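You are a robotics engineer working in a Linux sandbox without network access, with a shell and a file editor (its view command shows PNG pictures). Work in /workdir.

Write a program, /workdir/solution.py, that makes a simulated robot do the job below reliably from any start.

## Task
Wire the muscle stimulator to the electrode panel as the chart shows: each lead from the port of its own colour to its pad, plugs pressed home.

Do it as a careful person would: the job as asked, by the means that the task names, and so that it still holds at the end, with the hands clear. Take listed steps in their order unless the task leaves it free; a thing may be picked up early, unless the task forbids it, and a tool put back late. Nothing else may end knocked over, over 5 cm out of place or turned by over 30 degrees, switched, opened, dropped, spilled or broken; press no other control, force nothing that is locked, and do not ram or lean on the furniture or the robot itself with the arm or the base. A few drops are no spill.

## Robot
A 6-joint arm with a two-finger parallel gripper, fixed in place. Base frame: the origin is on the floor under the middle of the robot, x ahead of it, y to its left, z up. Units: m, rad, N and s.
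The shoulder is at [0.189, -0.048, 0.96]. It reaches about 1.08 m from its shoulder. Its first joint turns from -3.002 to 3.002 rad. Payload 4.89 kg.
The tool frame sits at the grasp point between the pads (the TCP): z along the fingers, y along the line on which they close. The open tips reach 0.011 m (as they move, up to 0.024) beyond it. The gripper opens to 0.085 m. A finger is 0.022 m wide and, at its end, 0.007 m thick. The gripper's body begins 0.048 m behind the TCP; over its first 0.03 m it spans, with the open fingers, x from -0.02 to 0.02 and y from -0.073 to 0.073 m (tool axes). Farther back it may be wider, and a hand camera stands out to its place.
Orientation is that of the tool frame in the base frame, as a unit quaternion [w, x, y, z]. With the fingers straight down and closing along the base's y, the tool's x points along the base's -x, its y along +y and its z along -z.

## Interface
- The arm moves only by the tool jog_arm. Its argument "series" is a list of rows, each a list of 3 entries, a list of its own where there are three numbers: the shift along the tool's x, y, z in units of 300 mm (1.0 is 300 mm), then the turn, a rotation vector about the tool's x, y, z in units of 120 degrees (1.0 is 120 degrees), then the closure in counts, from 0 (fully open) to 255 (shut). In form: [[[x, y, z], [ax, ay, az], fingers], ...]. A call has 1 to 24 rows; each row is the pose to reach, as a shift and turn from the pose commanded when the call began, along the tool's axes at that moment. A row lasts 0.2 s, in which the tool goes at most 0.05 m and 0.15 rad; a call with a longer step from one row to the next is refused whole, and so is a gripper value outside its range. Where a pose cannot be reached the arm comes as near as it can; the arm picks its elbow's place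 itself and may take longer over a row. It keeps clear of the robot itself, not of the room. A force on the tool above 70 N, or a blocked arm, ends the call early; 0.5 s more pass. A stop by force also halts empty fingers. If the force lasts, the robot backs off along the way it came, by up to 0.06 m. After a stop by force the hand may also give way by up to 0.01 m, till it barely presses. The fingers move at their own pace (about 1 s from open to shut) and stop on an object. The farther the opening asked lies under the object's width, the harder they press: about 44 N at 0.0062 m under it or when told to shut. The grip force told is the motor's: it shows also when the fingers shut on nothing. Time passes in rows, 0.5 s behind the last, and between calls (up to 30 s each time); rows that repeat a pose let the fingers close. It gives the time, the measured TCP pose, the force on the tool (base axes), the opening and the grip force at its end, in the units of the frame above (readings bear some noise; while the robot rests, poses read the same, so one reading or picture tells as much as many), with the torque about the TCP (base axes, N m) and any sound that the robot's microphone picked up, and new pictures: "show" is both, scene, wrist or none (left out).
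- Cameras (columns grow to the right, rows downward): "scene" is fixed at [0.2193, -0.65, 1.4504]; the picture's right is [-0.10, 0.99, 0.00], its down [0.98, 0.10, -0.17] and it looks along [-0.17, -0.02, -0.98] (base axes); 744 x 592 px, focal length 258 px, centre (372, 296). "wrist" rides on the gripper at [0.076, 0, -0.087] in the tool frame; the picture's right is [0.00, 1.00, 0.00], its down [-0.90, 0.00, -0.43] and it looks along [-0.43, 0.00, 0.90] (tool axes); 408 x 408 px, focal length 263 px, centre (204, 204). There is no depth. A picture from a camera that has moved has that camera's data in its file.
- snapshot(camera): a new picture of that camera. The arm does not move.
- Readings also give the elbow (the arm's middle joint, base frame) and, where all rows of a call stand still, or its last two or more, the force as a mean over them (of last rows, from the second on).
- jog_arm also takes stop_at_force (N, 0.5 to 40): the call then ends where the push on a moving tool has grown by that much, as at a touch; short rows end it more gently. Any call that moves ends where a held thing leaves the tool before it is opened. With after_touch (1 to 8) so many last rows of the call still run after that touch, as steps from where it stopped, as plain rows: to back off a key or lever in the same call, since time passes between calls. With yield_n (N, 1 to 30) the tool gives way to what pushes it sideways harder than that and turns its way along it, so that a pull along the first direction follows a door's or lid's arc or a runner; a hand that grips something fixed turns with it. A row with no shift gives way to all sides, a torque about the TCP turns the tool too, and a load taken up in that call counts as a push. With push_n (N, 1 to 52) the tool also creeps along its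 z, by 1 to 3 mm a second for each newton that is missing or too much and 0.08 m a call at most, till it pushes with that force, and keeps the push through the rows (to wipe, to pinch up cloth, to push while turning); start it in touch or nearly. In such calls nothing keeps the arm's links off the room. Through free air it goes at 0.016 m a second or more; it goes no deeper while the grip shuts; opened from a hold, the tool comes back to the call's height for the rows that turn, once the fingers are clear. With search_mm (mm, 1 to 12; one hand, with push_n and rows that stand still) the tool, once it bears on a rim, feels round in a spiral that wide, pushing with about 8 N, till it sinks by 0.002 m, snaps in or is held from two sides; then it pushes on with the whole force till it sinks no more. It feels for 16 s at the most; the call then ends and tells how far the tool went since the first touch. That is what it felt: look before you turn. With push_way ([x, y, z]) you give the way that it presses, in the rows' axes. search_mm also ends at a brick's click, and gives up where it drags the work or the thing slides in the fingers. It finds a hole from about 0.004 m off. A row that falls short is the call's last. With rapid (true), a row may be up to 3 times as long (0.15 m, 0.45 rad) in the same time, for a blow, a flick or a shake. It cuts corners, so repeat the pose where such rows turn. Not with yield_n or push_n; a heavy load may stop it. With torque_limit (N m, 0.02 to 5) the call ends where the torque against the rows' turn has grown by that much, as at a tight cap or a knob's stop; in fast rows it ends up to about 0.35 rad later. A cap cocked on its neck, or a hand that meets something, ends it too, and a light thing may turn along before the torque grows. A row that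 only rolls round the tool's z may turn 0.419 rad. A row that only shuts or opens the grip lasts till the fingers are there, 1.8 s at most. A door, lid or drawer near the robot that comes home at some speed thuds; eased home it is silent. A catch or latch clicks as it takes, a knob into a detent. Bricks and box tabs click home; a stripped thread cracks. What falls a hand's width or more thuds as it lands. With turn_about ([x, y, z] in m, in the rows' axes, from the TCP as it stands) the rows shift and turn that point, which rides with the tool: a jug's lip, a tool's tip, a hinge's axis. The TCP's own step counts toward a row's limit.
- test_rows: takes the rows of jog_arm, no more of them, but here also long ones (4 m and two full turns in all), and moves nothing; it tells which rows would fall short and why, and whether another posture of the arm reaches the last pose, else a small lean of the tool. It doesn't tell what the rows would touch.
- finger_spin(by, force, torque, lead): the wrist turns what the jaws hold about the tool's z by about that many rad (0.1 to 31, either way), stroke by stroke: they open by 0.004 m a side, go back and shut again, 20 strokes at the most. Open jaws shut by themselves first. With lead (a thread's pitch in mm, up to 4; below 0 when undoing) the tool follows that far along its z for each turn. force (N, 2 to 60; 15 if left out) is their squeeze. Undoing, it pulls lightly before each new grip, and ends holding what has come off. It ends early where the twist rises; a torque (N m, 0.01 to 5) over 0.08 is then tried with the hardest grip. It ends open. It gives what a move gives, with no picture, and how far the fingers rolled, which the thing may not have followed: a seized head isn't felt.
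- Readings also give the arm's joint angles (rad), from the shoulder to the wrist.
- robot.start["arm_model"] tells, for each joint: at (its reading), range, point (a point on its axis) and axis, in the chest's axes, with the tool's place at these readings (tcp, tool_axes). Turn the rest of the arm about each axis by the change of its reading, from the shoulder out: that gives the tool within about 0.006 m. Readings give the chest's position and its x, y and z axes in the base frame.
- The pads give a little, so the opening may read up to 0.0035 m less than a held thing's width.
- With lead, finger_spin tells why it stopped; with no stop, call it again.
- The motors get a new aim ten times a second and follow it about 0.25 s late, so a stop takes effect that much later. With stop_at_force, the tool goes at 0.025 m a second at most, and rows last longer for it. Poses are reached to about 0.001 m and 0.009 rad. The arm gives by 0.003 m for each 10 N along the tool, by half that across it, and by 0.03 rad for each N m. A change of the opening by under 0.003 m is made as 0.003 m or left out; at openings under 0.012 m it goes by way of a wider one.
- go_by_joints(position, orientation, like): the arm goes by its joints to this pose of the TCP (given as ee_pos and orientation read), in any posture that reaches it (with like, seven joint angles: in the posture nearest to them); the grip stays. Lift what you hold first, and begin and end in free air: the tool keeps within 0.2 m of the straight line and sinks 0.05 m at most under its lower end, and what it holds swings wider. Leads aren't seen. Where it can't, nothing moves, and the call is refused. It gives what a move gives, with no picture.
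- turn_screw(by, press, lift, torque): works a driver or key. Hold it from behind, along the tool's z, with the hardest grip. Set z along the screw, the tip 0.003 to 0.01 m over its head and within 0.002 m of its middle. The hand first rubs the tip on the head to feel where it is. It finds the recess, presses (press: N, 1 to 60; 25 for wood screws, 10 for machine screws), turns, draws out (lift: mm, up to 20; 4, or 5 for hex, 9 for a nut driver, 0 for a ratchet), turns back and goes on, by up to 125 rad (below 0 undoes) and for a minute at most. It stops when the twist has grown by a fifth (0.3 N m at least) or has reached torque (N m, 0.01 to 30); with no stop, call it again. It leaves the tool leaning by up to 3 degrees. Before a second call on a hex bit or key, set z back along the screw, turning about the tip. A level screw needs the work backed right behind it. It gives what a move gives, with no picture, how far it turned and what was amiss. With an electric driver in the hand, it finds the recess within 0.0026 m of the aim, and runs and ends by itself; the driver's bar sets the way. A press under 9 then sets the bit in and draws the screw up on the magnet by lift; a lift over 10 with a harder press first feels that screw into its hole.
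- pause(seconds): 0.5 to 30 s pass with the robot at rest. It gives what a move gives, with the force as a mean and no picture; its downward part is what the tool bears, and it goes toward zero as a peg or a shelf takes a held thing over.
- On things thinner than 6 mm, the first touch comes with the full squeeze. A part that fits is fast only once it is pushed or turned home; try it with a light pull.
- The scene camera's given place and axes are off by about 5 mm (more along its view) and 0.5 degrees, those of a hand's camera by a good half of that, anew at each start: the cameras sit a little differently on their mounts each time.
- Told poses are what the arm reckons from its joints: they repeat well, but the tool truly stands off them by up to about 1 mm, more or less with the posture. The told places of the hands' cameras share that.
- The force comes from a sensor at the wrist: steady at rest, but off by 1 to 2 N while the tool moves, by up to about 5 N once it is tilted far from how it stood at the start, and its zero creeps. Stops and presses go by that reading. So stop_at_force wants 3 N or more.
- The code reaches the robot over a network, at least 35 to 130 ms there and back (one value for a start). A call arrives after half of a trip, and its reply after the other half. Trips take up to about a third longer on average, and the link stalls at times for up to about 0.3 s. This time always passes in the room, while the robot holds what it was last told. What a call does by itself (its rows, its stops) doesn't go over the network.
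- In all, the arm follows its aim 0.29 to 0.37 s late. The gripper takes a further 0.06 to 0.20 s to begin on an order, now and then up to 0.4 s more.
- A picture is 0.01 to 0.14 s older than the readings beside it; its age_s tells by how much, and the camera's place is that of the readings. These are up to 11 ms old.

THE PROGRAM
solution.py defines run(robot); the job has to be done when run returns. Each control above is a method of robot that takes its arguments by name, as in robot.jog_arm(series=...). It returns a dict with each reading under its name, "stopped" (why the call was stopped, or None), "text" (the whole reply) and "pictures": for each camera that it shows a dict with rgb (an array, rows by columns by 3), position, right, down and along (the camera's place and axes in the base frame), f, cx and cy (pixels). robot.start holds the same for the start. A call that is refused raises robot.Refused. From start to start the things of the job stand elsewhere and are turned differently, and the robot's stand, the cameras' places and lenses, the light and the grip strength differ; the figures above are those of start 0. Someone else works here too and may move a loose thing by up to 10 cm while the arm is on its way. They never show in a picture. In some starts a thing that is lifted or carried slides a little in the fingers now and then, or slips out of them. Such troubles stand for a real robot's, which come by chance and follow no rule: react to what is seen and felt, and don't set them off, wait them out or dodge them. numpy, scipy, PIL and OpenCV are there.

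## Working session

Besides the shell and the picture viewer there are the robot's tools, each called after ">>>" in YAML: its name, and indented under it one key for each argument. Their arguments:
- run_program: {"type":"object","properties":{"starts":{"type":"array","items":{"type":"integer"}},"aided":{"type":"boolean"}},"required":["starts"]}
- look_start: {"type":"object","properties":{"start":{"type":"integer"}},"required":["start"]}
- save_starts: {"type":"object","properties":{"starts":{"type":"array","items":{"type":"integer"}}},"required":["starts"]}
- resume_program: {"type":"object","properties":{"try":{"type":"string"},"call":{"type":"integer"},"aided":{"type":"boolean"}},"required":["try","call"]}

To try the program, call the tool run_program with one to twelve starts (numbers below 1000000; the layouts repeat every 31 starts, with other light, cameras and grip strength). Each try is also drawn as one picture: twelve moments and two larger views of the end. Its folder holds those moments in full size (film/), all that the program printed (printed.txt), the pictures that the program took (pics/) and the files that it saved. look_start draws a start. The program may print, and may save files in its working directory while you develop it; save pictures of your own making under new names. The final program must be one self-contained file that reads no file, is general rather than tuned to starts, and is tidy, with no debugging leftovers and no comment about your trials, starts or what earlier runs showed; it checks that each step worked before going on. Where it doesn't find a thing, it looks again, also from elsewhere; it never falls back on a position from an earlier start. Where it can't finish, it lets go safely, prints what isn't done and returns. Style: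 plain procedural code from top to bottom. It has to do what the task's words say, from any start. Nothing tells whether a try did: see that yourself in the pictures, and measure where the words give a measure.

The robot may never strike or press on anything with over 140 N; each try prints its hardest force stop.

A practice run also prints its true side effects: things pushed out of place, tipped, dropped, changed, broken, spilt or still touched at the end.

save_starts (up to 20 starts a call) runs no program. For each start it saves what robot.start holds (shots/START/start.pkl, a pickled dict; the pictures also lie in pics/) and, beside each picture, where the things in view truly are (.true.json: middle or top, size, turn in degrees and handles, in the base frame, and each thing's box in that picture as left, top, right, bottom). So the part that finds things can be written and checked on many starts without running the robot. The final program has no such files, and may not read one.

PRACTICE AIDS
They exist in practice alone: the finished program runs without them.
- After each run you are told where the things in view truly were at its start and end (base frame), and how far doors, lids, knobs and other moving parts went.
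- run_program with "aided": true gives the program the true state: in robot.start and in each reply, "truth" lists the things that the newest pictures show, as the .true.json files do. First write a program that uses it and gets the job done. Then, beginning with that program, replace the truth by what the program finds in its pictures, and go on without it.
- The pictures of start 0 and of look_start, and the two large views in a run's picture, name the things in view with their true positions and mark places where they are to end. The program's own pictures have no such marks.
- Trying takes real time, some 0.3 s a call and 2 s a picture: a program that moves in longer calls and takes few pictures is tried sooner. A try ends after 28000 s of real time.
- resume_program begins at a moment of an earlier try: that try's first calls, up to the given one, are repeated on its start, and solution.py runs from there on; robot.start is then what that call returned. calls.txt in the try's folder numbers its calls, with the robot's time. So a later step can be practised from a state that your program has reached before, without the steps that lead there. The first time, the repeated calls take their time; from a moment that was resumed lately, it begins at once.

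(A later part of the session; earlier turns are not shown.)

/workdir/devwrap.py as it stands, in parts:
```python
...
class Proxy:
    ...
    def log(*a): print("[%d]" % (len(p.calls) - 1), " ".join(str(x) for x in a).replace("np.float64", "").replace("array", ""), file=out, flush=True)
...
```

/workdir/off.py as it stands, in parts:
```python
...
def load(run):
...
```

```bash
cd /workdir && head -c 29000 parts/e_work.py
```

```text
# ---------------------------------------------------------------- taking a plug

def within_reach(plug):
    """Whether a plug lies as near to its lead's other end, if that is plugged in, as the lead allows."""
    return all(np.linalg.norm(plug.centre - anchor) < LEAD_LENGTH + 0.04 for anchor in anchors(plug.colour))


def believable(plug):
    """Whether a plug is within its lead's reach, and not where a close look has twice shown none."""
    missed = sum(other.colour == plug.colour and np.linalg.norm(other.centre - plug.centre) < 0.012 for other in S.missed)
    return missed < 2 and within_reach(plug)


def follow_box(view, k):
    """Take over a box's new place if the picture shows that it has been moved; False if it does not show the box."""
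    box = S.boxes[k]
    seen = locate_box(view, box, 0.13, 0.6)
    log("box", k, seen and (round(seen.score, 2), seen.top - box.top, round(wrap(seen.yaw - box.yaw), 3), list(seen.holes)))
    slack = 0.004 if seen and len(seen.holes) > 1 else 0.008
    if seen and (np.linalg.norm(seen.top - box.top) > slack or abs(wrap(seen.yaw - box.yaw)) > 12 * slack):
        log("BOX MOVED")
        S.boxes[k] = seen
    return seen is not None


def overview():
    """A picture of the whole bench, with the boxes' places brought up to date."""
    set_grip(OPEN)
    for _ in range(3):
        view = look(bench(0.0, 0.1), 0.52, S.front)
        if view:
            for k, box in enumerate(S.boxes):
                if follow_box(view, k) and S.boxes[k] is not box:
                    near = look(S.boxes[k].top, 0.3, S.front)
                    S.boxes[k] = near and locate_box(near, S.boxes[k], 0.02, 0.12) or S.boxes[k]
            return view
        rise_clear()
    raise GiveUp("the arm cannot get over the bench")


def loose_plugs(views):
    """A map of the table, with the loose plugs that the views show."""
    chart = table_map([view for view in views if view], bench(0.0, 0.16), 0.52, 0.27)
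    chart.plugs = []
    for colour in (colour for colour in range(5) if free_sockets(colour)):
        plugs = [measure_plug(plug, chart.views) for plug in spot_plugs(chart, colour)[:4]]
        log("plug", [(colour, plug.centre, round(plug.yaw, 2), round(plug.rise, 2), round(plug.roll, 2), round(plug.misfit, 2)) for plug in plugs if plug])
        plugs = [plug for plug in plugs if plug and believable(plug)]
        chart.plugs += sorted(plugs, key=lambda plug: plug.doubt)[:len(free_sockets(colour))]
    return chart


def survey():
    """Look for the loose plugs from nearby, and from more places if a lead shows none."""
    views = [overview()]
    begun = [colour for colour in range(5) if len(free_sockets(colour)) == 1]
    wanted = begun or [colour for colour in range(5) if free_sockets(colour)]
    chart = table_map(views, bench(0.0, 0.16), 0.52, 0.27)
    spotted = [plug.centre for colour in wanted for plug in spot_plugs(chart, colour)[:len(free_sockets(colour))]
               if within_reach(plug)]
    aheads = [(centre - S.middle) @ level(S.front) for centre in spotted] or [0.18]
    targets = [bench(right, np.clip((min(aheads) + max(aheads)) / 2, 0.15, 0.3)) for right in (0.2, 0.0, -0.2)]
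    views += [look(target, 0.33, S.front) for target in (spotted[:1] if begun and spotted else targets)]
    chart = loose_plugs(views)
    if set(wanted) - {plug.colour for plug in chart.plugs}:
        log("LOOK AGAIN")
        views += [look(bench(right, ahead), 0.33, S.front)
                  for right, ahead in ((-0.36, 0.2), (-0.27, 0.0), (-0.09, 0.0), (0.09, 0.0), (0.27, 0.0), (0.36, 0.2), (0.0, 0.25))]
        chart = loose_plugs(views)
    if S.known_table is None:
        things = [box.top for box in S.boxes] + [plug.centre for plug in chart.plugs]
        S.known_table = cv2.convexHull(np.float32(things)[:, :2].copy())
    return chart


def held_point(hold, along):
    """A point on the held plug's axis, in the tool's frame."""
    return hold.middle + along * np.array([np.sin(hold.angle), 0.0, np.cos(hold.angle)])


def corner_pose(corner, heading, lean):
    """The pose whose fingertips have their lowest corner at a point."""
    pose = np.array([0.0, 0.0, 0.0, heading, lean])
    return shifted(pose, corner - axes(pose) @ [-PAD_HALF_WIDTH * np.sign(lean), 0.0, PAD_TIP])


def grasp_pose(plug, grasp):
    """The pose whose fingertips take the plug's body, clear of its front face and of what it lies on."""
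    facing = np.sign(np.cos(grasp.skew))
    along = facing * (BODY_HALF - 0.004 - 2 * PAD_HALF_WIDTH * np.cos(grasp.lean)) + grasp.along
    corner = plug.centre + along * plug_axes(plug)[:, 0] + (grasp.lift - PLUG_HALF) * UP
    corner[2] = max(corner[2], ground(corner) + grasp.lift)
    return corner_pose(corner, plug.yaw + grasp.skew, max(0.01, grasp.lean + facing * np.clip(plug.rise, -0.3, 0.15)))


def foreign_gap(chart, others, point, yaw):
    """How near the leads of these other colours pass by the side of a point on a lead."""
    point = seen_at(chart, point, S.table + PLUG_HALF)
    row, column = cell_of(chart, point).round().astype(int)
    near = np.s_[max(row - 40, 0):max(row + 40, 0), max(column - 40, 0):max(column + 40, 0)]
    cells = chart.grid[near][chart.shares[near][..., others].sum(-1) > 0.5] - point
    return abs(cells[abs(cells @ level(yaw)) < 0.012] @ level(yaw + np.pi / 2)).min(initial=1.0)


def room_at(pose, gap, plugs):
    """The hand's room at a grasp and how it crowds the standing leads; None if the arm cannot come down on it."""
    balls = body_balls(pose, gap)
    if balls is None or any(arm_posture(pose + [0, 0, 0.08, turn, 0]) is None for turn in (-0.03, 0.03)):
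        return None
    room = hard_room(balls, [plug for plug in plugs if np.linalg.norm(plug.centre - pose[:3]) < 0.15])
    return 1500 * max(0.0, 0.004 - room) + 0.3 * brushing(balls) if room > 0.0008 else None


def plan_grasp(chart, plug, styles=((0.785, 0), (0.7, 0), (0.61, 0)), skews=(0.0, 0.1, -0.1, 0.18, -0.18),
               gaps=(0.027, 0.021), width=2 * PLUG_HALF, lifts=(0.0022, 0.0052)):
    """The best way to take a plug, of the styles (lean, shift towards the pin); None if the fingers find no room."""
    others = [other for other in chart.plugs
              if other.colour != plug.colour or np.linalg.norm(other.centre - plug.centre) > 0.008]
    loose = [colour for colour in range(5) if colour != plug.colour and free_sockets(colour)]
    grasps = []
    for (lean, along), gap, skew in itertools.product(styles, gaps, skews):
        beside = foreign_gap(chart, loose, plug.centre + (along - 0.005) * level(plug.yaw), plug.yaw)
        crowded, askew = beside < gap / 2 + 0.009, abs(np.sin(skew))
        grasp = SimpleNamespace(lean=lean, along=along, gap=gap + 0.03 * askew, skew=skew, width=width,
                                lift=lifts[1] if crowded else lifts[0])
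        price = room_at(grasp_pose(plug, grasp), grasp.gap, others)
        if price is not None and room_at(grasp_pose(plug, grasp), width, others) is not None:
            price += 8 * abs(styles[0][0] - lean) + 150 * abs(along) + 100 * (gaps[0] - gap)
            grasp.price = price + 15 * askew + 1.5 * crowded
            grasps.append(grasp)
    return min(grasps, key=lambda grasp: grasp.price, default=None)


def sight_again(plug, view):
    """The plug as a new picture shows it, or None if it no longer lies there."""
    near = table_map([view], on_plane(view, project(view, plug.centre), S.table + PLUG_HALF), 0.05, 0.05)
    for spotted in spot_plugs(near, plug.colour):
        centre = on_plane(view, project(view, spotted.centre), plug.centre[2])
        if np.linalg.norm(centre - plug.centre) < 0.012 and abs(wrap(spotted.yaw - plug.yaw)) < 0.4:
            return SimpleNamespace(colour=plug.colour, centre=centre, yaw=spotted.yaw, rise=plug.rise, roll=plug.roll)
    fitted = fit_plug(plug, [view])
    return fitted if fitted.misfit < 0.2 and np.linalg.norm(fitted.centre - plug.centre) < 0.012 else None


def see_tilt(plug):
    """Bring a plug's pose up to date with a picture from its side, which shows how it is tilted."""
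    view = look(plug.centre, 0.2, plug.yaw + np.pi / 2 * np.sign(wrap(S.front - plug.yaw)), 0.9)
    fitted = view and fit_plug(plug, [view] + plug.views[:2])
    log("TILT", plug.centre, round(plug.rise, 2), fitted and (fitted.centre, round(fitted.rise, 2), round(fitted.roll, 2), round(fitted.misfit, 2)))
    if fitted and fits(plug.colour, fitted.misfit):
        vars(plug).update(vars(fitted))


def holding(width=2 * PLUG_HALF):
    """Whether the fingers stand as wide as a plug's body, over its faces or over its edges, or as the part given."""
    return -0.0013 < S.reading["finger_gap"] - width < 0.0045


def rise_clear():
    move(shifted(here(), 0.08 * UP))


def make_hold(colour, centre, way):
    """How a plug with this middle and this way of its pin sits in the fingers as they stand."""
    place, R = tool()
    return SimpleNamespace(colour=colour, middle=(centre - place) @ R * [1, 0, 1], taken_at=here(),
                           angle=np.arctan2(way @ R[:, 0], way @ R[:, 2]), anchors=anchors(colour))


def lay_flat(plug):
    """Press a plug that the fingers have caught by its edges against what it lies on, so that it rolls square."""
    before = here()[2]
    press(12, rows=6)
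    press(1)
    lowest = ground(plug.centre) + max(PLUG_HALF, S.reading["finger_gap"] / 2)
    plug.centre[2] = max(plug.centre[2] + here()[2] - before, lowest)
    log("FLATTENED", S.reading["finger_gap"], round(here()[2] - before, 4))


def take(plug, grasp):
    """Take a plug off the table; how it sits in the fingers, or None."""
    set_grip(grip_for(grasp.gap))
    if not travel(shifted(grasp_pose(plug, grasp), 0.08 * UP)):
        return None
    views = plug.views[:1]
    for start, end in ((0.045, 0.018), (0.017, 0.0)):
        view = snapshot()
        seen = sight_again(plug, view)
        if seen is None:
            log("PLUG HAS GONE")
            S.missed.append(plug)
            rise_clear()
            return None
        views = [view] + (views if np.linalg.norm(seen.centre - plug.centre) < 0.004 else [])
        plug = fit_plug(seen, views)
        log("refit", plug.centre, round(plug.yaw, 3), round(plug.rise, 2), round(plug.roll, 2), round(plug.misfit, 2), len(views))
        pose = grasp_pose(plug, grasp)
        if arm_posture(pose) is None or not move(shifted(pose, start * UP)):
            rise_clear()
            return None
        move(shifted(pose, end * UP), stop_at_force=6)
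        if here()[2] > pose[2] + end + 0.003:
            log("BLOCKED", here() - unwound(pose), S.reading["force"], S.reading["stopped"])
            rise_clear()
            return None
    set_grip(SHUT)
    log("gap", S.reading["finger_gap"], S.reading["grip_force"], S.reading["force"])
    if S.reading["finger_gap"] > 2 * PLUG_HALF + 0.0002:
        lay_flat(plug)
    if not holding(grasp.width):
        set_grip(grip_for(grasp.gap))
        rise_clear()
        return None
    hold = make_hold(plug.colour, plug.centre, plug_axes(plug)[:, 0])
    log("seat", hold.middle, round(hold.angle, 3))
    move(shifted(here(), 0.06 * UP), step=0.025)
    return hold if holding(grasp.width) else None


def set_down(pose, hold=None):
    """Carry what the fingers hold to a pose on the table, and leave it there."""
    if S.reading["finger_gap"] > 0.001:
        stops = best_way(here(), shifted(pose, 0.04 * UP), 2 * PLUG_HALF, hold)[1]
        if move(*stops, shifted(pose, 0.02 * UP), step=0.025):
            move(shifted(pose, 0.002 * UP), stop_at_force=4)
    set_grip(grip_for(0.024))
    rise_clear()


# ---------------------------------------------------------------- freeing a plug that is hemmed in

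def on_table(point):
    """How far a point is within the part of the table on which things have been seen to lie."""
    return cv2.pointPolygonTest(S.known_table, tuple(point[:2]), True)


def overstretch(colour, point):
    """By how much a point is too far from where a lead is plugged in for its other plug to lie there at ease."""
    return sum(max(0.0, np.linalg.norm(point - anchor) - (LEAD_LENGTH - 0.08)) for anchor in anchors(colour))


def better_place(chart, plug, pose):
    """The pose in which the hand, holding on as at the given pose, lays the plug in the open; None if none."""
    rest = SimpleNamespace(**{**vars(chart), "plugs": [other for other in chart.plugs if other is not plug]})
    clutter = cv2.blur((~chart.bare & (chart.shares[..., plug.colour] < 0.1)).astype(np.float32), (45, 45))
    along_bench = wrap(2 * (S.front + np.pi / 2 - plug.yaw)) / 2
    places = []
    for right, ahead in itertools.product(np.arange(-0.12, 0.121, 0.03), np.arange(0.06, 0.32, 0.02)):
        centre = bench((plug.centre - S.middle) @ level(S.front + np.pi / 2) + right, ahead, PLUG_HALF)
        moved = np.linalg.norm(centre - plug.centre)
        if moved > 0.025 and on_table(centre) > 0 and overstretch(plug.colour, centre) == 0:
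            price = 30 * ndimage.map_coordinates(clutter, cell_of(chart, [centre]), order=0, cval=1.0)[0]
            price += 200 * max(0.0, 0.06 - box_distance(centre)) + 100 * max(0.0, 0.03 - on_table(centre)) + 30 * moved
            places += [(price + abs(turn), centre, turn) for turn in (0.0, along_bench / 2, along_bench)]
    options = []
    for price, centre, turn in sorted(places, key=lambda place: place[0])[:25]:
        laid = SimpleNamespace(colour=plug.colour, centre=centre, yaw=plug.yaw + turn, rise=0.0, roll=0.0)
        grasp = plan_grasp(rest, laid, skews=(0.0,))
        end = np.r_[centre + Rotation.from_rotvec(turn * UP).apply(pose[:3] - plug.centre), pose[3] + turn, pose[4]]
        end[2] = max(end[2], pose[2] - plug.centre[2] + centre[2], corner_pose(S.middle, 0.0, pose[4])[2])
        room = room_at(end, 0.024, rest.plugs)
        if grasp and room is not None and abs(unwound(end)[3] - unwound(pose)[3]) < 2:
            options.append((price + grasp.price + room, end))
    log("place", options and min(options, key=lambda option: option[0])[1] - pose)
    return min(options, key=lambda option: option[0])[1] if options else None


def plan_body_lift(chart, plug):
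    """A grasp on a plug's body with the hand as upright as need be, or None."""
    styles = (0.01, 0), (0.01, 0.014), (0.01, -0.014), (0.35, 0), (0.7, 0)
    return plan_grasp(chart, plug, styles, (0.0, 0.2, -0.2, np.pi, np.pi + 0.2, np.pi - 0.2))


def plan_pin_lift(chart, plug):
    """A grasp on a plug's pin, for one that lies close beside another or a box, or None."""
    if not -0.8 < plug.rise < 0.2:
        return None
    styles = [(0.01, 2 * BODY_HALF + PLUG_HALF * abs(np.tan(plug.rise)))]
    skews = (0.0, 0.2, -0.2, np.pi) if plug.rise > -0.2 else (0.0, 0.2, -0.2)
    return plan_grasp(chart, plug, styles, skews, (0.0125, 0.01), PIN_WIDTH, (0.0012, 0.0045))


def lift_aside(chart, plug, grasp):
    """Lift a plug and lay it in the open."""
    hold = take(plug, grasp)
    if hold:
        place = better_place(chart, plug, hold.taken_at)
        set_down(hold.taken_at if place is None else place, hold)


def plan_pinch(chart, colour, spots, gap):
    """The best way to pinch a lead on its own at one of the spots, an early one if may be; None if there is no room."""
    options = []
    for count, (point, way) in enumerate(spots):
        beside = foreign_gap(chart, [other for other in range(5) if other != colour], point, way)
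        for skew, flip, lean in itertools.product((0.0, 0.4, -0.4), (0.0, np.pi), (0.0, 0.3, 0.6)):
            pose = corner_pose(np.r_[point[:2], ground(point) + 0.001], way + skew + flip, lean)
            price = room_at(pose, gap + 0.002, chart.plugs) if beside > gap / 2 + 0.002 else None
            if price is not None:
                price += 400 * max(0.0, gap - beside) + min(abs(count - 1), 4) + 0.1 * count + 5 * abs(skew) + 3 * lean
                options.append(SimpleNamespace(price=price, pose=pose, gap=gap, way=way, near=count < 4))
    return min(options, key=lambda option: option.price, default=None)


def plan_draw(chart, plug):
    """A pinch on a plug's lead, or None."""
    return plan_pinch(chart, plug.colour, follow_lead(chart, plug), 0.02)


def pinch(pose, gap):
    """Come down over a lead till the fingertips feel the table, and shut them; True if they hold it."""
    set_grip(grip_for(gap))
    if not travel(shifted(pose, 0.08 * UP)):
        return False
    move(shifted(pose, 0.05 * UP))
    move(shifted(pose, -0.004 * UP), stop_at_force=4)
    if here()[2] < pose[2] + 0.003:
        move(shifted(here(), 0.0012 * UP))
        set_grip(SHUT)
        log("pinched", here() - unwound(pose), S.reading["finger_gap"])
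    if 0.0005 < S.reading["finger_gap"] < 0.0065:
        return True
    set_grip(grip_for(gap))
    rise_clear()
    return False


def draw_aside(chart, plug, plan):
    """Pinch a plug's lead; close behind the plug, carry it into the open, and from farther off, tow it that way."""
    def openness(turn):
        end = shifted(pose, -0.07 * level(plan.way + turn))
        room = min(box_distance(end[:3]), 0.1) + 3 * min(on_table(end), 0.03) - 0.01 * abs(turn)
        return room - (room_at(end, 0.024, chart.plugs) is None)

    if pinch(plan.pose, plan.gap):
        pose = here()
        move(shifted(pose, 0.02 * UP))
        place = better_place(chart, plug, pose) if plan.near else None
        turn = max(np.linspace(-1, 1, 7), key=openness)
        set_down(shifted(pose, -0.07 * level(plan.way + turn)) if place is None else place)


def haul_in(chart, colour):
    """Lift a lead by its far end and draw it in, to bring back a plug that is out of sight, as over the table's edge."""
    origin = (anchors(colour) or [S.middle])[0]
    spots = far_end(chart.views[0], colour, origin)
    view = spots and look(spots[0][0], 0.3, S.front)
    plan = view and plan_pinch(chart, colour, far_end(view, colour, origin), 0.03)
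    log("HAUL", colour, spots[:1], plan)
    if plan and pinch(plan.pose, plan.gap):
        pose = here()
        inward = bench(0.7 * (pose[:3] - S.middle) @ level(S.front + np.pi / 2), 0.14) - np.r_[pose[:2], S.table]
        move(shifted(pose, 0.12 * UP + 0.25 * inward), shifted(pose, 0.1 * UP + 0.6 * inward), step=0.015)
        set_down(shifted(pose, inward + 0.01 * UP))


def plan_slide(chart, plug):
    """A pose with the shut fingertips on a plug's top, or None."""
    others = [other for other in chart.plugs if other is not plug]
    options = []
    for turn, aside in itertools.product(np.arange(4) * np.pi / 2, (0.0, 0.004, -0.004, 0.008, -0.008)):
        tip = plug.centre + aside * level(plug.yaw + np.pi / 2) + PLUG_HALF * UP
        pose = corner_pose(tip, plug.yaw + turn, 0.0)
        price = room_at(pose, 0.0, others)
        if price is not None:
            price += 300 * abs(aside) + 600 * max(0.0, abs(aside * np.cos(turn)) - 0.004)
            options.append(SimpleNamespace(price=10 + price / 2, pose=pose))
    return min(options, key=lambda option: option.price, default=None)


def slide_aside(chart, plug, plan):
    """Slide a plug slowly towards the open with the fingertips on its top."""
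    def crowding(way):
        path = plug.centre + np.outer([0.015, 0.03, 0.05], level(way))
        near = sum(np.clip(0.04 - np.linalg.norm(path - other.centre, axis=1), 0, None)
                   for other in chart.plugs if other is not plug)
        price = 300 * (near + 2 * np.clip(0.05 - box_distance(path), 0, None)).sum() + 3 * abs(np.sin(way - plug.yaw))
        price += 200 * overstretch(plug.colour, path[-1])
        return price + hazard(line(pose, shifted(pose, path[-1] - plug.centre), 0.01), 0.0)

    pose = plan.pose
    way = min(np.arange(0, 2 * np.pi, 0.3), key=crowding)
    set_grip(grip_for(0.03))
    if not travel(shifted(pose, 0.08 * UP)):
        return
    view = snapshot()
    if box_distance(between(plug.centre, camera(view)[0], 40)).min() > 0.004 and sight_again(plug, view) is None:
        S.missed.append(plug)
        return
    set_grip(SHUT)
    move(shifted(pose, 0.04 * UP))
    move(shifted(pose, -0.004 * UP), stop_at_force=4)
    if here()[2] < pose[2] + 0.008:
        press(LIGHT_TOUCH, rows=6)
    pressed = here()[2]
    log("pressed", round(pressed - pose[2], 4), S.reading["force"], round(wrap(way - plug.yaw), 2))
    for _ in range(7):
        if abs(pressed - pose[2]) > 0.01 or abs(here()[2] - pressed) > 0.003:
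            break
        move(shifted(here(), 0.007 * level(way)), step=0.0015, push_n=LIGHT_TOUCH, push_way=[0, 0, 1])
        log("dragged", here() - unwound(pose), S.reading["force"], S.reading["stopped"])
    rise_clear()


def shift_plug(chart, plug):
    """Move a plug that the leaning hand cannot get at, or one in its way, by the likeliest means not yet worn out."""
    means = [(plan_body_lift, lift_aside), (plan_pin_lift, lift_aside), (plan_draw, draw_aside), (plan_slide, slide_aside)]
    options = []
    for near in (near for near in chart.plugs if np.linalg.norm(near.centre - plug.centre) < 0.04):
        for planner, mover in means:
            plan = planner(chart, near)
            log("means", near.colour, planner.__name__, plan and round(plan.price, 1))
            if plan:
                price = plan.price + 2 * (near is not plug) + 4 * S.shifts[near.colour, planner]
                options.append((price, near, planner, mover, plan))
    if options:
        _, near, planner, mover, plan = min(options, key=lambda option: option[0])
        log("shift", near.colour, planner.__name__, plan)
        S.shifts[near.colour, planner] += 1
        mover(chart, near, plan)


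# ---------------------------------------------------------------- plugging in

def pin_pose(hold, point, heading):
    """The pose that holds the plug upright with its pin's tip at a point."""
    pose = np.array([0.0, 0.0, 0.0, heading, -hold.angle])
    return shifted(pose, point - axes(pose) @ held_point(hold, BODY_HALF + PIN_LENGTH))


def overhanging(where, colour):
    """Points, seen from straight above, at which other leads hang about a socket."""
    wired = [other for other in range(5) if other != colour and len(free_sockets(other)) < 2]
    view = look(socket(*where), 0.3, S.front) if wired else None
    if view is None:
        return np.zeros((0, 3))
    grid = plane_grid(socket(*where) + 0.035 * UP, 0.0, 0.12, 0.12, 0.001)
    shades, seen = sample(view, tint(view), grid)
    return grid[seen & (colour_shares(shades)[..., wired].sum(-1) > 0.5)]


def clear_run_up(cables, hole, heading):
    """How far before a socket the plug must come down, so as to push hanging leads aside and not trap them."""
    ahead, aside = (cables - hole) @ level(heading), (cables - hole) @ level(heading + np.pi / 2)
    for run_up in np.arange(0.0, 0.12, 0.005):
        if (np.maximum(abs(ahead - run_up - 0.002), abs(aside)) < 0.013 + 0.08 * run_up).sum() < 4:
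            break
    return run_up


def hooking(hole, heading):
    """The price for coming to a socket over a standing plug, whose lead would be dragged along and trapped."""
    way = between(hole + 0.03 * level(heading), hole + 0.15 * level(heading), 13)
    gap = min((np.linalg.norm((way - socket(*where))[:, :2], axis=1).min() for where in S.filled), default=1.0)
    return 1000 * max(0.0, 0.04 - gap)


def plan_approach(hold, where, cables):
    """The side from which to come to a socket, the run-up, and the stops on the way to above its beginning."""
    hole = socket(*where)
    options = []
    for turn in np.arange(-1.4, 1.41, 0.2):
        heading = S.front + turn
        run_up = clear_run_up(cables, hole, heading)
        above = pin_pose(hold, hole + 0.006 * UP, heading)
        hover = shifted(above, run_up * level(heading) + 0.04 * UP)
        price = hazard([hover, *line(shifted(above, run_up * level(heading)), above, 0.012)], 0.022, hold)
        price += 0.5 * hazard([shifted(hover, out * level(heading)) for out in (0.04, 0.08)], 0.022)
        options.append((price + hooking(hole, heading) + 3 * abs(turn) + 40 * run_up, heading, run_up, hover))
    ways = []
    for price, heading, run_up, hover in sorted(options, key=lambda option: option[0])[:3]:
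        for out in (0.17, 0.11, 0.05):
            stage = shifted(hover, max(0.0, out - run_up) * level(heading) + 0.01 * UP)
            first, stops = best_way(here(), stage, 2 * PLUG_HALF, hold)
            last = hazard(line(stage, hover), 2 * PLUG_HALF, hold)
            ways.append((2 * price + first + last - (0 if hold.anchors else 40 * out), heading, run_up, stops + [hover]))
    return min(ways, key=lambda way: way[0])


def draw_up(by):
    move(shifted(here(), by * UP), step=0.02)


def standing_out(hold, hole):
    """How far the held plug is from home, by the place of the fingers."""
    place, R = tool()
    return (place + R @ hold.middle - hole)[2] - BODY_HALF


def aim(view, hold, where):
    """From above a socket, see where it is and whether the plug has slid in the fingers."""
    place, R = tool()
    posed = place + R @ hold.middle, R @ Rotation.from_rotvec([0, hold.angle - np.pi / 2, 0]).as_matrix()
    slide, misfit = slide_along(outline_patch(view, hold.colour, *posed, 0.012, held=True), *posed, 0.3)
    hold.middle = held_point(hold, slide - 0.0007 if abs(slide - 0.0007) > 0.0012 else 0.0)
    pixel = find_holes(view, S.boxes[where[0]]).get(where[1])
    hole = socket(*where) if pixel is None else on_plane(view, pixel, socket(*where)[2])
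    log("hover", pixel is not None and hole - socket(*where), "slide", round(slide, 4), round(misfit, 2), hold.middle)
    if not -0.003 < slide < 0.008 or not fits(hold.colour, misfit):
        return None
    return hole if np.linalg.norm(hole - socket(*where)) > 0.0025 else socket(*where)


def come_in(hold, hole, heading, run_up):
    """Bring the pin in low over the run-up, to just above the hole."""
    above = pin_pose(hold, hole + 0.003 * UP, heading)
    if not move(shifted(above, run_up * level(heading) + 0.002 * UP), step=0.02):
        return False
    if run_up:
        move(above, stop_at_force=10)
        log("swept", here() - unwound(above), S.reading["force"], S.reading["stopped"])
    return (here() - above)[:3] @ level(heading) < 0.004


def probe(hold, hole, heading):
    """Try the pin on and about the hole with light, straight pushes; how far ahead it sank in, or None."""
    offsets = [(0, 0), (3, 0), (-3, 0), (6, 0), (-6, 0), (1.5, 2.5), (1.5, -2.5), (-1.5, 2.5), (-1.5, -2.5), (9, 0), (-9, 0)]
    felt, flat = {}, PIN_LENGTH - 0.0003
    for _ in range(len(offsets) + 2):
        deep = [offset for offset in felt if felt[offset] < flat - SUNK]
        if not deep and not offsets:
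            break
        ahead, aside = offset = min(deep, key=felt.get) if deep else offsets.pop(0)
        spot = hole + 0.001 * (ahead * level(heading) + aside * level(heading + np.pi / 2))
        above = pin_pose(hold, spot + (max(flat, PIN_LENGTH) - PIN_LENGTH + 0.003) * UP, heading)
        if not move(above, above, step=0.02) or not holding():
            break
        press(min(14.0, 0.52 * S.reading["grip_force"]), rows=8)
        felt[offset] = standing_out(hold, hole)
        log("probe", ahead, aside, round(felt[offset], 4), S.reading["force"])
        if felt[offset] < flat - SUNK:
            return 0.001 * ahead if holding() and felt[offset] > -0.004 else None
        flat = sorted(felt.values())[-2:][0]
        draw_up(0.009)
    return None


def held_sideways():
    """Whether the socket keeps the plug from following a slight sideways move, as it does once the pin is well in."""
    start = here()[:3]
    jog([[[0, 0.003 / 0.3, 0], [0, 0, 0], S.grip]] * 2)
    followed = np.linalg.norm(here()[:3] - start)
    log("sideways", round(followed, 4), S.reading["force"])
    jog([[[0, -0.003 / 0.3, 0], [0, 0, 0], S.grip]] * 2)
    return followed < 0.002


def press_shoulders(hole, heading, lean):
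    """Press a standing plug down with the fingertips on its top, braced on its collar; how far it then stands out."""
    top = corner_pose(hole + 2 * BODY_HALF * UP, heading, lean)
    move(shifted(top, 0.009 * UP), step=0.02)
    set_grip(grip_for(0.0095))
    move(shifted(top, -0.007 * UP), stop_at_force=5)
    log("touch", round(here()[2] - top[2], 4), S.reading["finger_gap"])
    if here()[2] > top[2] - 0.004:
        set_grip(SHUT)
        log("collar", S.reading["finger_gap"], S.reading["force"])
        press(32)
        log("loaded", round(here()[2] - top[2], 4), S.reading["force"], S.reading["finger_gap"])
        press(LIGHT_TOUCH)
    out = here()[2] - top[2]
    log("home", round(out, 4), S.reading["force"], S.reading["finger_gap"])
    set_grip(grip_for(0.022))
    return out


def comb(hole, heading, lean, way):
    """Draw the open fingertips past a standing plug's foot, to take out a lead that is caught under it."""
    start = corner_pose(hole - way * 0.011 * level(heading), heading, lean)
    move(s
```

```bash
cd /workdir && tail -c +28800 parts/e_work.py; cat parts/z_run.py; cat devwrap.py; cat own.py; cat off.py
```

```text
 way):
    """Draw the open fingertips past a standing plug's foot, to take out a lead that is caught under it."""
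    start = corner_pose(hole - way * 0.011 * level(heading), heading, lean)
    move(shifted(start, 0.012 * UP), step=0.02)
    move(shifted(start, -0.003 * UP), stop_at_force=4)
    felt = here()[2] - start[2]
    log("COMB", way, round(felt, 4), S.reading["force"])
    start[2] += min(felt, 0.003) + 0.0013
    move(start, shifted(start, way * 0.027 * level(heading)), stop_at_force=12)
    return felt


def back_off(heading):
    pose = here()
    move(shifted(pose, 0.004 * UP), shifted(pose, 0.03 * level(heading) + 0.01 * UP),
         shifted(pose, 0.1 * level(heading) + 0.02 * UP), step=0.025)


def press_home(hole, heading):
    """Let go of a plug that stands in its socket and press it home; how far it stands out in the end."""
    side, lean = level(heading + np.pi / 2), here()[4]
    hole = hole + (here()[:3] - hole) @ side * side
    set_grip(grip_for(0.022))
    out = press_shoulders(hole, heading, lean)
    for way in (-1, 1, -1, 1):
        if out < HOME_WITHIN:
            break
        felt = comb(hole, heading, lean, way)
        out = press_shoulders(hole, heading, lean) - (felt if abs(felt) < 0.002 else 0.0)
    return out


def plug_in(hold, where, cables):
    """Carry the held plug to its socket and press it home; True if it sits there."""
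    for _ in range(2):
        price, heading, run_up, stops = plan_approach(hold, where, cables)
        log("approach", round(price, 1), "turn", round(wrap(heading - S.front), 2), "run-up", round(run_up, 3), len(stops))
        if price > 400 or not move(*stops, step=0.025) or not holding():
            log("CARRY STOPPED", S.reading["stopped"], S.reading["finger_gap"])
            return False
        view, box = snapshot(), S.boxes[where[0]]
        if not (find_holes(view, box) or follow_box(view, where[0]) or S.tries[hold.colour] > 2):
            log("BOX UNSEEN")
            return False
        if S.boxes[where[0]] is box:
            break
    hole = aim(view, hold, where)
    if hole is None:
        return False
    spot = hole + S.habit[where[0]] * level(heading)
    ahead = probe(hold, spot, heading) if come_in(hold, spot, heading, run_up) else None
    if ahead is not None:
        snapped = press(26)
        log("pushed", round(standing_out(hold, hole), 4), snapped, S.reading["force"], S.reading["finger_gap"])
        press(2)
        if snapped or held_sideways():
            S.habit[where[0]] += 0.4 * ahead
            out = press_home(hole, heading)
            back_off(heading)
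            if out > -0.004:
                S.filled[where] = SimpleNamespace(heading=heading, out=out)
            return where in S.filled
    draw_up(0.022)
    move(shifted(here(), 0.025 * UP + 0.03 * level(heading)), step=0.02)
    return False


def check_plugs():
    """Look at the plugs from the front, and strike off those that no longer stand in their sockets."""
    overview()
    for k, box in enumerate(S.boxes):
        view = look(box.top, 0.3, S.front, 0.7)
        holes = find_holes(view, box) if view else {}
        for colour in range(5):
            where = sockets_of(colour)[k]
            if view and where in S.filled:
                centre = socket(*where) + BODY_HALF * UP
                upright = Rotation.from_euler("ZY", [S.filled[where].heading, np.pi / 2]).as_matrix()
                slide, misfit = slide_along(outline_patch(view, colour, centre, upright, 0.008), centre, upright, 1.0)
                log("check", where, round(slide, 4), round(misfit, 2), where[1] in holes)
                if misfit > 0.45 or misfit > 0.28 and where[1] in holes:
                    log("STRUCK", where)
                    del S.filled[where]


# ---------------------------------------------------------------- the job

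def choose(chart):
    """The next lead, with its plug, socket and grasp: one once begun, else one that lies on top, back pads first."""
    options = []
    for colour in (colour for colour in range(5) if free_sockets(colour) and S.tries[colour] < MOST_TRIES):
        sockets, plugs = free_sockets(colour), [plug for plug in chart.plugs if plug.colour == colour]
        port, pad = (socket(*where) for where in sockets_of(colour))
        price = 120 * (pad - S.boxes[1].top) @ level(S.front) - 2 * colour
        price += 2 * max(0, S.tries[colour] - 1) + 200 * (S.tries[colour] >= PUT_OFF)
        if len(sockets) == 1:
            price -= 100
        else:
            hidden = covered_length(chart, plugs) if len(plugs) == 2 else 1.5
            log("lead", colour, "hidden", round(hidden, 2))
            price += 15 * np.clip(hidden - 0.7, 0, 2.5) + 0.1 * hidden
        if not plugs:
            options.append((price + 40, colour, None, None, None))
            continue
        end = S.tries[colour] // 4 % len(plugs)
        plug = sorted(plugs, key=lambda plug: plug.centre @ (pad - port))[end]
        grasp = plan_grasp(chart, plug)
        log("option", colour, round(price, 1), grasp)
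        options.append((price + (min(grasp.price, 3) if grasp else 3), colour, plug, sockets[end], grasp))
    return min(options, key=lambda option: option[0])[1:] if options else None


def work_on(chart, colour, plug, where, grasp):
    """Plug a plug in, or move it to where that can be done; True if it is home."""
    log("CHOICE", colour, where, grasp and (grasp.lean, round(grasp.gap, 3), grasp.skew, grasp.lift, round(grasp.price, 1)))
    if plug is None:
        haul_in(chart, colour)
        return False
    if S.tries[colour] > 1 or plug.centre[2] - ground(plug.centre) > PLUG_HALF + 0.0015:
        see_tilt(plug)
        grasp = plan_grasp(chart, plug)
    if grasp is None or grasp.price > 7 or plug.rise < -0.9 or S.fumbles[colour] > 1:
        S.fumbles[colour] = 0
        shift_plug(chart, plug)
        return False
    cables = overhanging(where, colour)
    hold = take(plug, grasp)
    if hold and plug_in(hold, where, cables):
        return True
    log("FAILED")
    S.fumbles[colour] += 1
    if hold and S.grip == SHUT:
        set_down(hold.taken_at, hold)
    return False


def wire():
    """Plug in one plug after the other, until a last look finds them all in place or nothing more helps."""
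    for _ in range(MOST_ROUNDS):
        if len(S.filled) == 10:
            check_plugs()
        if len(S.filled) == 10:
            return
        chart = survey()
        choice = choose(chart)
        if choice is None:
            log("NO CHOICE")
            return
        colour = choice[0]
        S.tries[colour] += 1
        if work_on(chart, *choice):
            S.tries, S.shifts = [min(tries, PUT_OFF) for tries in S.tries], Counter()
            S.tries[colour] = S.fumbles[colour] = 0


def let_go():
    """Lower whatever the fingers hold till it touches, release it, and lift the hand away."""
    if S.grip == SHUT and S.reading["finger_gap"] > 0.001:
        move(np.r_[here()[:2], S.table + 0.02, here()[3:]], stop_at_force=4)
    set_grip(grip_for(0.03))
    rise_clear()


def run(robot):
    S.robot, S.reading, S.grip, S.mount = robot, robot.start, OPEN, np.zeros(6)
    S.joint_range = np.delete(np.array(robot.start["arm_model"]["range"], float), 2, axis=0)
    S.hands, S.filled, S.pads, S.habit, S.known_table = {}, {}, [], [0.0, 0.0], None
    S.tries, S.fumbles, S.shifts, S.missed = [0] * 5, [0] * 5, Counter(), []
    try:
        find_bench()
        S.pads = read_chart()
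        print("chart:", ", ".join(f"port {port + 1} to pad {PAD_NAMES[pad]}" for port, pad in enumerate(S.pads)))
        wire()
        overview()
    except (GiveUp, robot.Refused) as reason:
        print("stopped:", reason)
        let_go()
    if not S.pads:
        print("not done: no lead is wired")
    for colour, pad in enumerate(S.pads):
        lead = f"the lead from port {colour + 1} to pad {PAD_NAMES[pad]}"
        if free_sockets(colour):
            print(f"not done: {lead} is not plugged in")
        elif max(S.filled[where].out for where in sockets_of(colour)) > HOME_WITHIN:
            print(f"not done: a plug of {lead} does not go fully home")
    log("FILLED", len(S.filled))
import sys, os, pickle, time, shutil, traceback, importlib.util
import numpy as np
class Proxy:
    def __init__(s, robot):
        s._r = robot; s.start = robot.start; s.Refused = robot.Refused; s.calls = [('start', {}, s._slim(robot.start))]
    def _slim(s, r):
        r = dict(r); r['text'] = r.get('text', '').split('truth:')[0]; return r
    def __getattr__(s, name):
        def call(**k):
            r = getattr(s._r, name)(**k); s.calls.append((name, k, s._slim(r))); return r
        return call
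def run(robot):
    shutil.copy('/workdir/src.py', 'src_used.py')
    spec = importlib.util.spec_from_file_location('src', 'src_used.py'); src = importlib.util.module_from_spec(spec); spec.loader.exec_module(src)
    p = Proxy(robot); t0 = time.time(); out = open('log.txt', 'w')
    np.set_printoptions(suppress=True, precision=4, linewidth=200)
    def log(*a): print("[%d]" % (len(p.calls) - 1), " ".join(str(x) for x in a).replace("np.float64", "").replace("array", ""), file=out, flush=True)
    src.log = log; src.print = lambda *a: (log('PRINT', *a), print(*a) if not str(a[0]).startswith('chart') else 0)
    states = {}; survey = src.survey
    def saved_survey(*a, **k):
        states[len(p.calls) - 1] = pickle.dumps({k: v for k, v in vars(src.S).items() if k not in ('robot', 'reading', 'shifts')})
        return survey(*a, **k)
    src.survey = saved_survey
    def restore(run, call):
        st = pickle.load(open(f'/workdir/runs/{run}/states.pkl', 'rb')); vars(src.S).update(pickle.loads(st[max(k for k in st if k <= call)]))
        src.S.robot = p; src.S.reading = robot.start; src.S.shifts = src.Counter(); src.S.fumbles = [0] * 5
        for b, kind in zip(src.S.boxes, (src.STIMULATOR, src.PANEL)): b.kind = kind
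    src.restore = restore
    if os.path.exists('/workdir/faults_on.py'): exec(open('/workdir/faults_on.py').read(), vars(src))
    try:
        if os.path.exists('/workdir/exp_on.py'):
            src.robot = p; exec(open('/workdir/exp_on.py').read(), vars(src))
        else:
            src.run(p)
    except Exception:
        log(traceback.format_exc()); print(traceback.format_exc()[-400:])
    finally:
        log('real time', round(time.time() - t0), 'cpu', round(time.process_time())); pickle.dump(p.calls, open('calls.pkl', 'wb')); pickle.dump(states, open('states.pkl', 'wb'))
import sys,re; from off import *
from multiprocessing import Pool
names=['green','red','yellow','blue','orange']
def one(run):
    src.log=lambda *a:0
    calls,V=load(run); st=pickle.load(open(f'/workdir/runs/{run}/states.pkl','rb')); L=open(f'/workdir/runs/{run}/log.txt').read().splitlines()
    out=[]; ch=None
    for l in L:
        m=re.match(r'\[(\d+)\] CHOICE (\d) \((\d), (\d)\)',l)
        if m: ch=[int(x) for x in m.groups()]
        m=re.match(r'\[(\d+)\] approach \S+ turn (\S+) run-up (\S+)',l)
        if m: turn,ru=float(m.group(2)),float(m.group(3))
        m=re.match(r'\[(\d+)\] hover',l)
        if m and ch:
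            i=int(m.group(1)); k=max(k for k in st if k<i); vars(S).update(pickle.loads(st[k]))
            for b,kind in zip(S.boxes,(STIMULATOR,PANEL)): b.kind=kind
            v=V[i]; c=ch[1]; where=tuple(ch[2:]); hole=socket(*where); h=S.front+turn
            grid=plane_grid(hole+0.002*UP,h,0.012,0.05,0.001); sh,seen=sample(v,tint(v),grid); own=(colour_shares(sh)[...,c]>0.5)&seen
            if where[0]==0: own&=np.linalg.norm(grid-hole,axis=-1)>0.018
            ys=np.nonzero(own.any(1))[0]-50; d=abs(ys).min() if len(ys) else 99
            nk=min([x for x in st if x>i],default=len(calls)); fin=None
            for n,kk,r in calls[i:nk+6]:
                for t in r.get('truth') or []:
                    if t['name']==names[c]+' plug' and np.linalg.norm((t['centre']-hole)[:2])<0.01: fin=(round(t['centre'][2]-0.786-0.013*(where[0]==0),3),t.get('tilt'))
            out.append((run,i,c,where,len(anchors(c)),turn,ru,d,fin,v.rgb.astype(np.uint8)))
    return out
if __name__=='__main__':
    runs=[d.split('/')[-1] for a in sys.argv[1:] for d in sorted(glob.glob('/workdir/runs/%s*'%a))]
    R=[o for out in Pool(2).imap(one,runs) for o in out]; pickle.dump(R,open('/tmp/own.pkl','wb')); print(len(R))
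    for o in R:
        if o[7]<25 and o[3][0]==1 or (o[8] and (o[8][0]>0.0015 or o[8][1]>2)): print(o[:9])
import pickle, numpy as np, importlib, cv2, glob
from PIL import Image
from types import SimpleNamespace
import src
from src import *
np.set_printoptions(suppress=True, precision=4, linewidth=200)
src.log=lambda *a: print('  ',*a)
def load(run):
    calls=pickle.load(open(f'/workdir/runs/{run}/calls.pkl','rb'))
    S.joint_range = np.delete(np.array(calls[0][2]["arm_model"]["range"], float), 2, axis=0)
    S.mount=np.zeros(6); views={}
    class R:
        def snapshot(s,camera): return s.r
    S.robot=R()
    for i,(n,k,r) in enumerate(calls):
        if 'ee_pos' in r: S.reading=r
        if n=='snapshot' and 'wrist' in r['pictures']:
            S.robot.r=r; v=snapshot(); v.truth=r.get('truth'); v.i=i; views[i]=v
    return calls,views
def show(ims,cols=4,scale=1,out='v/a.png'):
    ims=[np.clip(i if i.ndim==3 else np.dstack([i]*3),0,255).astype(np.uint8) for i in ims]
    ims=[cv2.resize(i,None,fx=scale,fy=scale,interpolation=cv2.INTER_CUBIC if scale>1 else cv2.INTER_AREA) for i in ims]
    h=max(i.shape[0] for i in ims);w=max(i.shape[1] for i in ims);rows=-(-len(ims)//cols)
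    o=np.zeros((rows*h,min(cols,len(ims))*w,3),np.uint8)
    for k,i in enumerate(ims): o[k//cols*h:k//cols*h+i.shape[0],k%cols*w:k%cols*w+i.shape[1]]=i
    Image.fromarray(o).save('/workdir/'+out)
```

```bash
cd /workdir && grep -n -E "check|STRUCK|BOX|PRINT|COMB|home|CHOICE|approach" runs/042_start129/log.txt | cut -c1-170 | head -70
```

```text
7:[26] PRINT chart: port 1 to pad D, port 2 to pad C, port 3 to pad A, port 4 to pad E, port 5 to pad B
25:[35] CHOICE 4 (0, 4) (0.785, (0.027), 0.0, 0.0052, (1.5))
30:[45] approach -6.5 turn 0.0 run-up 0.0 2
37:[60] home 0.0002 [-1.9, -0.5, 5.6] 0.0081
54:[67] CHOICE 4 (1, 1) (0.785, (0.027), 0.0, 0.0022, (0.0))
59:[77] approach 0.3 turn 0.0 run-up 0.0 2
66:[92] home 0.0007 [-1.7, 0.0, 6.9] 0.0076
81:[103] CHOICE 2 (0, 2) (0.785, (0.027), 0.0, 0.0052, (1.5))
86:[115] approach -6.5 turn 0.0 run-up 0.0 2
93:[130] home 0.0002 [-2.1, 1.5, 6.8] 0.0073
107:[137] CHOICE 2 (1, 0) (0.7, (0.021), 0.0, 0.0022, (3.7))
112:[150] approach 0.7 turn 0.0 run-up 0.0 2
119:[165] home 0.0018 [-4.3, -0.4, 6.0] 0.0076
120:[168] COMB -1 0.0003 [-0.7, -0.1, 0.8]
124:[175] home 0.0003 [-3.5, -0.3, 7.2] 0.0076
136:[186] CHOICE 3 (0, 3) (0.785, (0.027), 0.0, 0.0022, (0.0))
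142:[198] approach -3.7 turn 0.0 run-up 0.0 2
149:[213] home -0.0 [-2.4, 1.7, 6.8] 0.0076
160:[220] CHOICE 3 (1, 4) (0.785, (0.027), 0.0, 0.0022, (0.0))
165:[232] approach 0.2 turn 0.0 run-up 0.0 2
172:[246] home 0.0005 [-0.8, -0.6, 4.4] 0.0076
181:[257] CHOICE 1 (0, 1) (0.785, (0.027), 0.0, 0.0022, (0.7))
186:[270] approach -5.4 turn 0.0 run-up 0.0 2
193:[285] home 0.0001 [-1.7, -1.1, 5.6] 0.0076
201:[292] CHOICE 1 (1, 2) (0.61, (0.027), 0.0, 0.0022, (1.4))
207:[305] approach 11.0 turn -0.2 run-up 0.0 2
214:[320] home 0.0001 [-1.1, 1.7, 6.2] 0.0076
220:[331] CHOICE 0 (0, 0) (0.785, (0.027), 0.0, 0.0022, (0.0))
225:[341] approach -5.4 turn 0.0 run-up 0.0 2
232:[356] home 0.0002 [-1.7, 1.7, 7.5] 0.0073
237:[363] CHOICE 0 (1, 3) (0.7, (0.027), 0.0, 0.0022, (0.8))
243:[375] approach 0.2 turn 0.0 run-up 0.0 2
250:[389] home 0.0002 [-0.8, 2.0, 6.3] 0.0076
253:[396] check (0, 0) 0.004 0.17 False
254:[396] check (0, 1) 0.003 0.12 False
255:[396] check (0, 2) 0.005 0.29 False
256:[396] check (0, 3) 0.0025 0.13 False
257:[396] check (0, 4) 0.0025 0.14 False
258:[398] check (1, 3) 0.0 0.23 False
259:[398] check (1, 2) 0.0 0.16 False
260:[398] check (1, 0) -0.001 0.34 True
261:[398] STRUCK (1, 0)
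262:[398] check (1, 4) -0.0015 0.19 False
263:[398] check (1, 1) -0.0015 0.18 False
269:[413] CHOICE 2 None None
276:[430] CHOICE 2 None None
283:[447] CHOICE 2 None None
290:[464] CHOICE 2 None None
296:[471] CHOICE 2 (1, 0) (0.785, (0.027), 0.0, 0.0022, (1.7))
306:[484] CHOICE 2 (1, 0) (0.785, (0.027), 0.0, 0.0022, (1.7))
317:[507] CHOICE 2 None None
324:[524] CHOICE 2 None None
334:[551] CHOICE 2 None None
342:[574] CHOICE 2 (1, 0) (0.785, (0.027), 0.0, 0.0022, (1.7))
360:[595] CHOICE 2 (1, 0) (0.61, (0.03), -0.1, 0.0022, (3.9))
369:[610] CHOICE 2 (1, 0) (0.785, (0.027), 0.0, 0.0022, (1.5))
377:[624] approach 88.5 turn 0.8 run-up 0.025 2
379:[626] BOX MOVED
380:[626] approach 100.3 turn 0.8 run-up 0.025 2
386:[635] BOX MOVED
388:[637] BOX MOVED
390:[641] NO CHOICE
393:[644] PRINT not done: the lead from port 3 to pad A is not plugged in
```

```bash
cd /workdir && grep -h -E "\] check" runs/03[2-9]*/log.txt runs/04*/log.txt | awk '{print $(NF-1), $NF}' | sort -n | uniq -c | tail -25; ls runs | tail -60 | tr '\n' ' '; cat res.py; cat lg.sh; cat sh.py
```

```text
     25 0.17 False
      1 0.17 True
     42 0.18 False
     25 0.19 False
     22 0.2 False
     21 0.21 False
     21 0.22 False
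      8 0.23 False
     13 0.24 False
     10 0.25 False
      5 0.26 False
      7 0.27 False
      4 0.28 False
      5 0.29 False
      1 0.3 False
      1 0.32 False
      3 0.33 False
      1 0.34 True
      1 0.35 False
      2 0.37 False
      1 0.39 False
      1 0.41 False
      1 0.45 False
      1 0.49 False
      1 0.5 False
030_start39 030_start41 030_start47 031_start31 031_start35 031_start37 031_start40 031_start45 031_start50 032_start100 032_start101 032_start102 032_start103 032_start104 032_start105 032_start106 032_start107 032_start108 032_start109 033_start103 034_start110 034_start111 034_start112 034_start113 034_start114 034_start115 034_start116 034_start117 034_start118 034_start119 034_start120 034_start134 035_start110 036_start111 037_start117 038_start121 038_start122 038_start123 038_start124 038_start125 038_start126 038_start141 038_start142 038_start146 038_start148 039_start141 040_start141 041_start126 042_start127 042_start128 042_start129 042_start130 042_start131 042_start132 042_start133 042_start135 042_start136 042_start137 042_start138 042_start172 import sys,glob,pickle,re,numpy as np
for d in sorted(glob.glob('/workdir/runs/%s_*'%sys.argv[1]),key=lambda d:int(d.split('start')[-1])):
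    L=open(d+'/log.txt').read().splitlines(); T='\n'.join(L)
    home=[float(x)*1000 for x in re.findall(r'\] home (\S+)',T)]; g=re.findall(r'\] gap \S+ (\S+)',T)
    print(d.split('/')[-1], L[-1], '| grip',g[:1],'| run-ups',[x for x in re.findall(r'run-up (\S+)',T) if float(x)],'| extra probes',len(re.findall(r'probe (?!0 0)',T)),'| home %.1f..%.1f'%(min(home),max(home)) if home else '')
    out=[]
    for l in L:
        m=re.search(r'(FAILED|STOPPED|GONE|BLOCKED|AFRESH|MOVED|NO CHOICE|shift|pinch |DRAG|FLATTENED|COMB|PULLED|LOOK AGAIN|STRUCK|UNSEEN|SLID|HAUL|FILLED [0-9]$|travel [0-9][0-9])',l)
        if m: out.append(l.split(']')[0][1:]+':'+m.group(1))
        if re.search(r'Error|PRINT (?!chart)',l): out.append(l[:150])
        m=re.search(r'check \S+ \S+ (\S+) (\S+)',l)
        if m and (abs(float(m.group(1)))>0.0046 or float(m.group(2))>0.27): out.append(l)
    if out: print('    ',' '.join(out))
    calls=pickle.load(open(d+'/calls.pkl','rb'))
    ev=[(i,(r.get('stopped') or '')[:70]) for i,(n,k,r) in enumerate(calls) if r.get('stopped') and 'as much as was asked' not in r['stopped']]
    ev+=[(i,l) for i,(n,k,r) in enumerate(calls) for l in r.get('text','').splitlines() if l.startswith('heard') and l!='heard: snap']
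    if ev: print('    ',ev)
#!/bin/bash
# usage: lg.sh run  (short log)
grep -v -e '] plug ' -e '] option' -e '] lead ' -e '] box [01] ' -e '] refit' -e '] seat' -e '] touch' -e '] scan' /workdir/runs/$1/log.txt | cut -c1-${2:-150}
from off import *
import sys
calls,V=load(sys.argv[1]); cols=int(sys.argv[2]); sc=float(sys.argv[3])
ims=[]
for a in sys.argv[4:]:
    i=min(V,key=lambda k:abs(k-int(a))); im=np.clip(255*(V[i].rgb/255)**0.7,0,255).astype(np.uint8).copy(); cv2.putText(im,str(i),(4,14),0,.5,(255,255,255),1); ims.append(im)
show(ims,cols,sc)
```

```bash
cd /workdir && cat > pops.py <<'E'
import glob,pickle,os
from collections import Counter
for d in sorted(glob.glob('runs/0[2-4]*')):
    if not os.path.exists(d+'/calls.pkl'): continue
    calls=pickle.load(open(d+'/calls.pkl','rb'))
    ev=[(i,l) for i,(n,k,r) in enumerate(calls) for l in r.get('text','').splitlines() if l.startswith('heard') and l!='heard: snap']
    if ev: print(d,ev, [l for l in open(d+'/log.txt') if 'STRUCK' in l])
E
python3 pops.py 2>&1 | cut -c1-260
```

```text
runs/031_start35 [(67, 'heard: thud')] []
runs/031_start45 [(241, 'heard: thud')] []
runs/036_start111 [(43, 'heard: thud')] []
runs/042_start129 [(625, 'heard: pop'), (634, 'heard: pop, thud')] ['[398] STRUCK (1, 0)\n']
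runs/042_start172 [(624, 'heard: pop'), (811, 'heard: pop'), (818, 'heard: pop'), (822, 'heard: pop'), (824, 'heard: thud, thud'), (1054, 'heard: pop')] ['[521] STRUCK (1, 1)\n', '[695] STRUCK (0, 4)\n', '[697] STRUCK (1, 3)\n']
```

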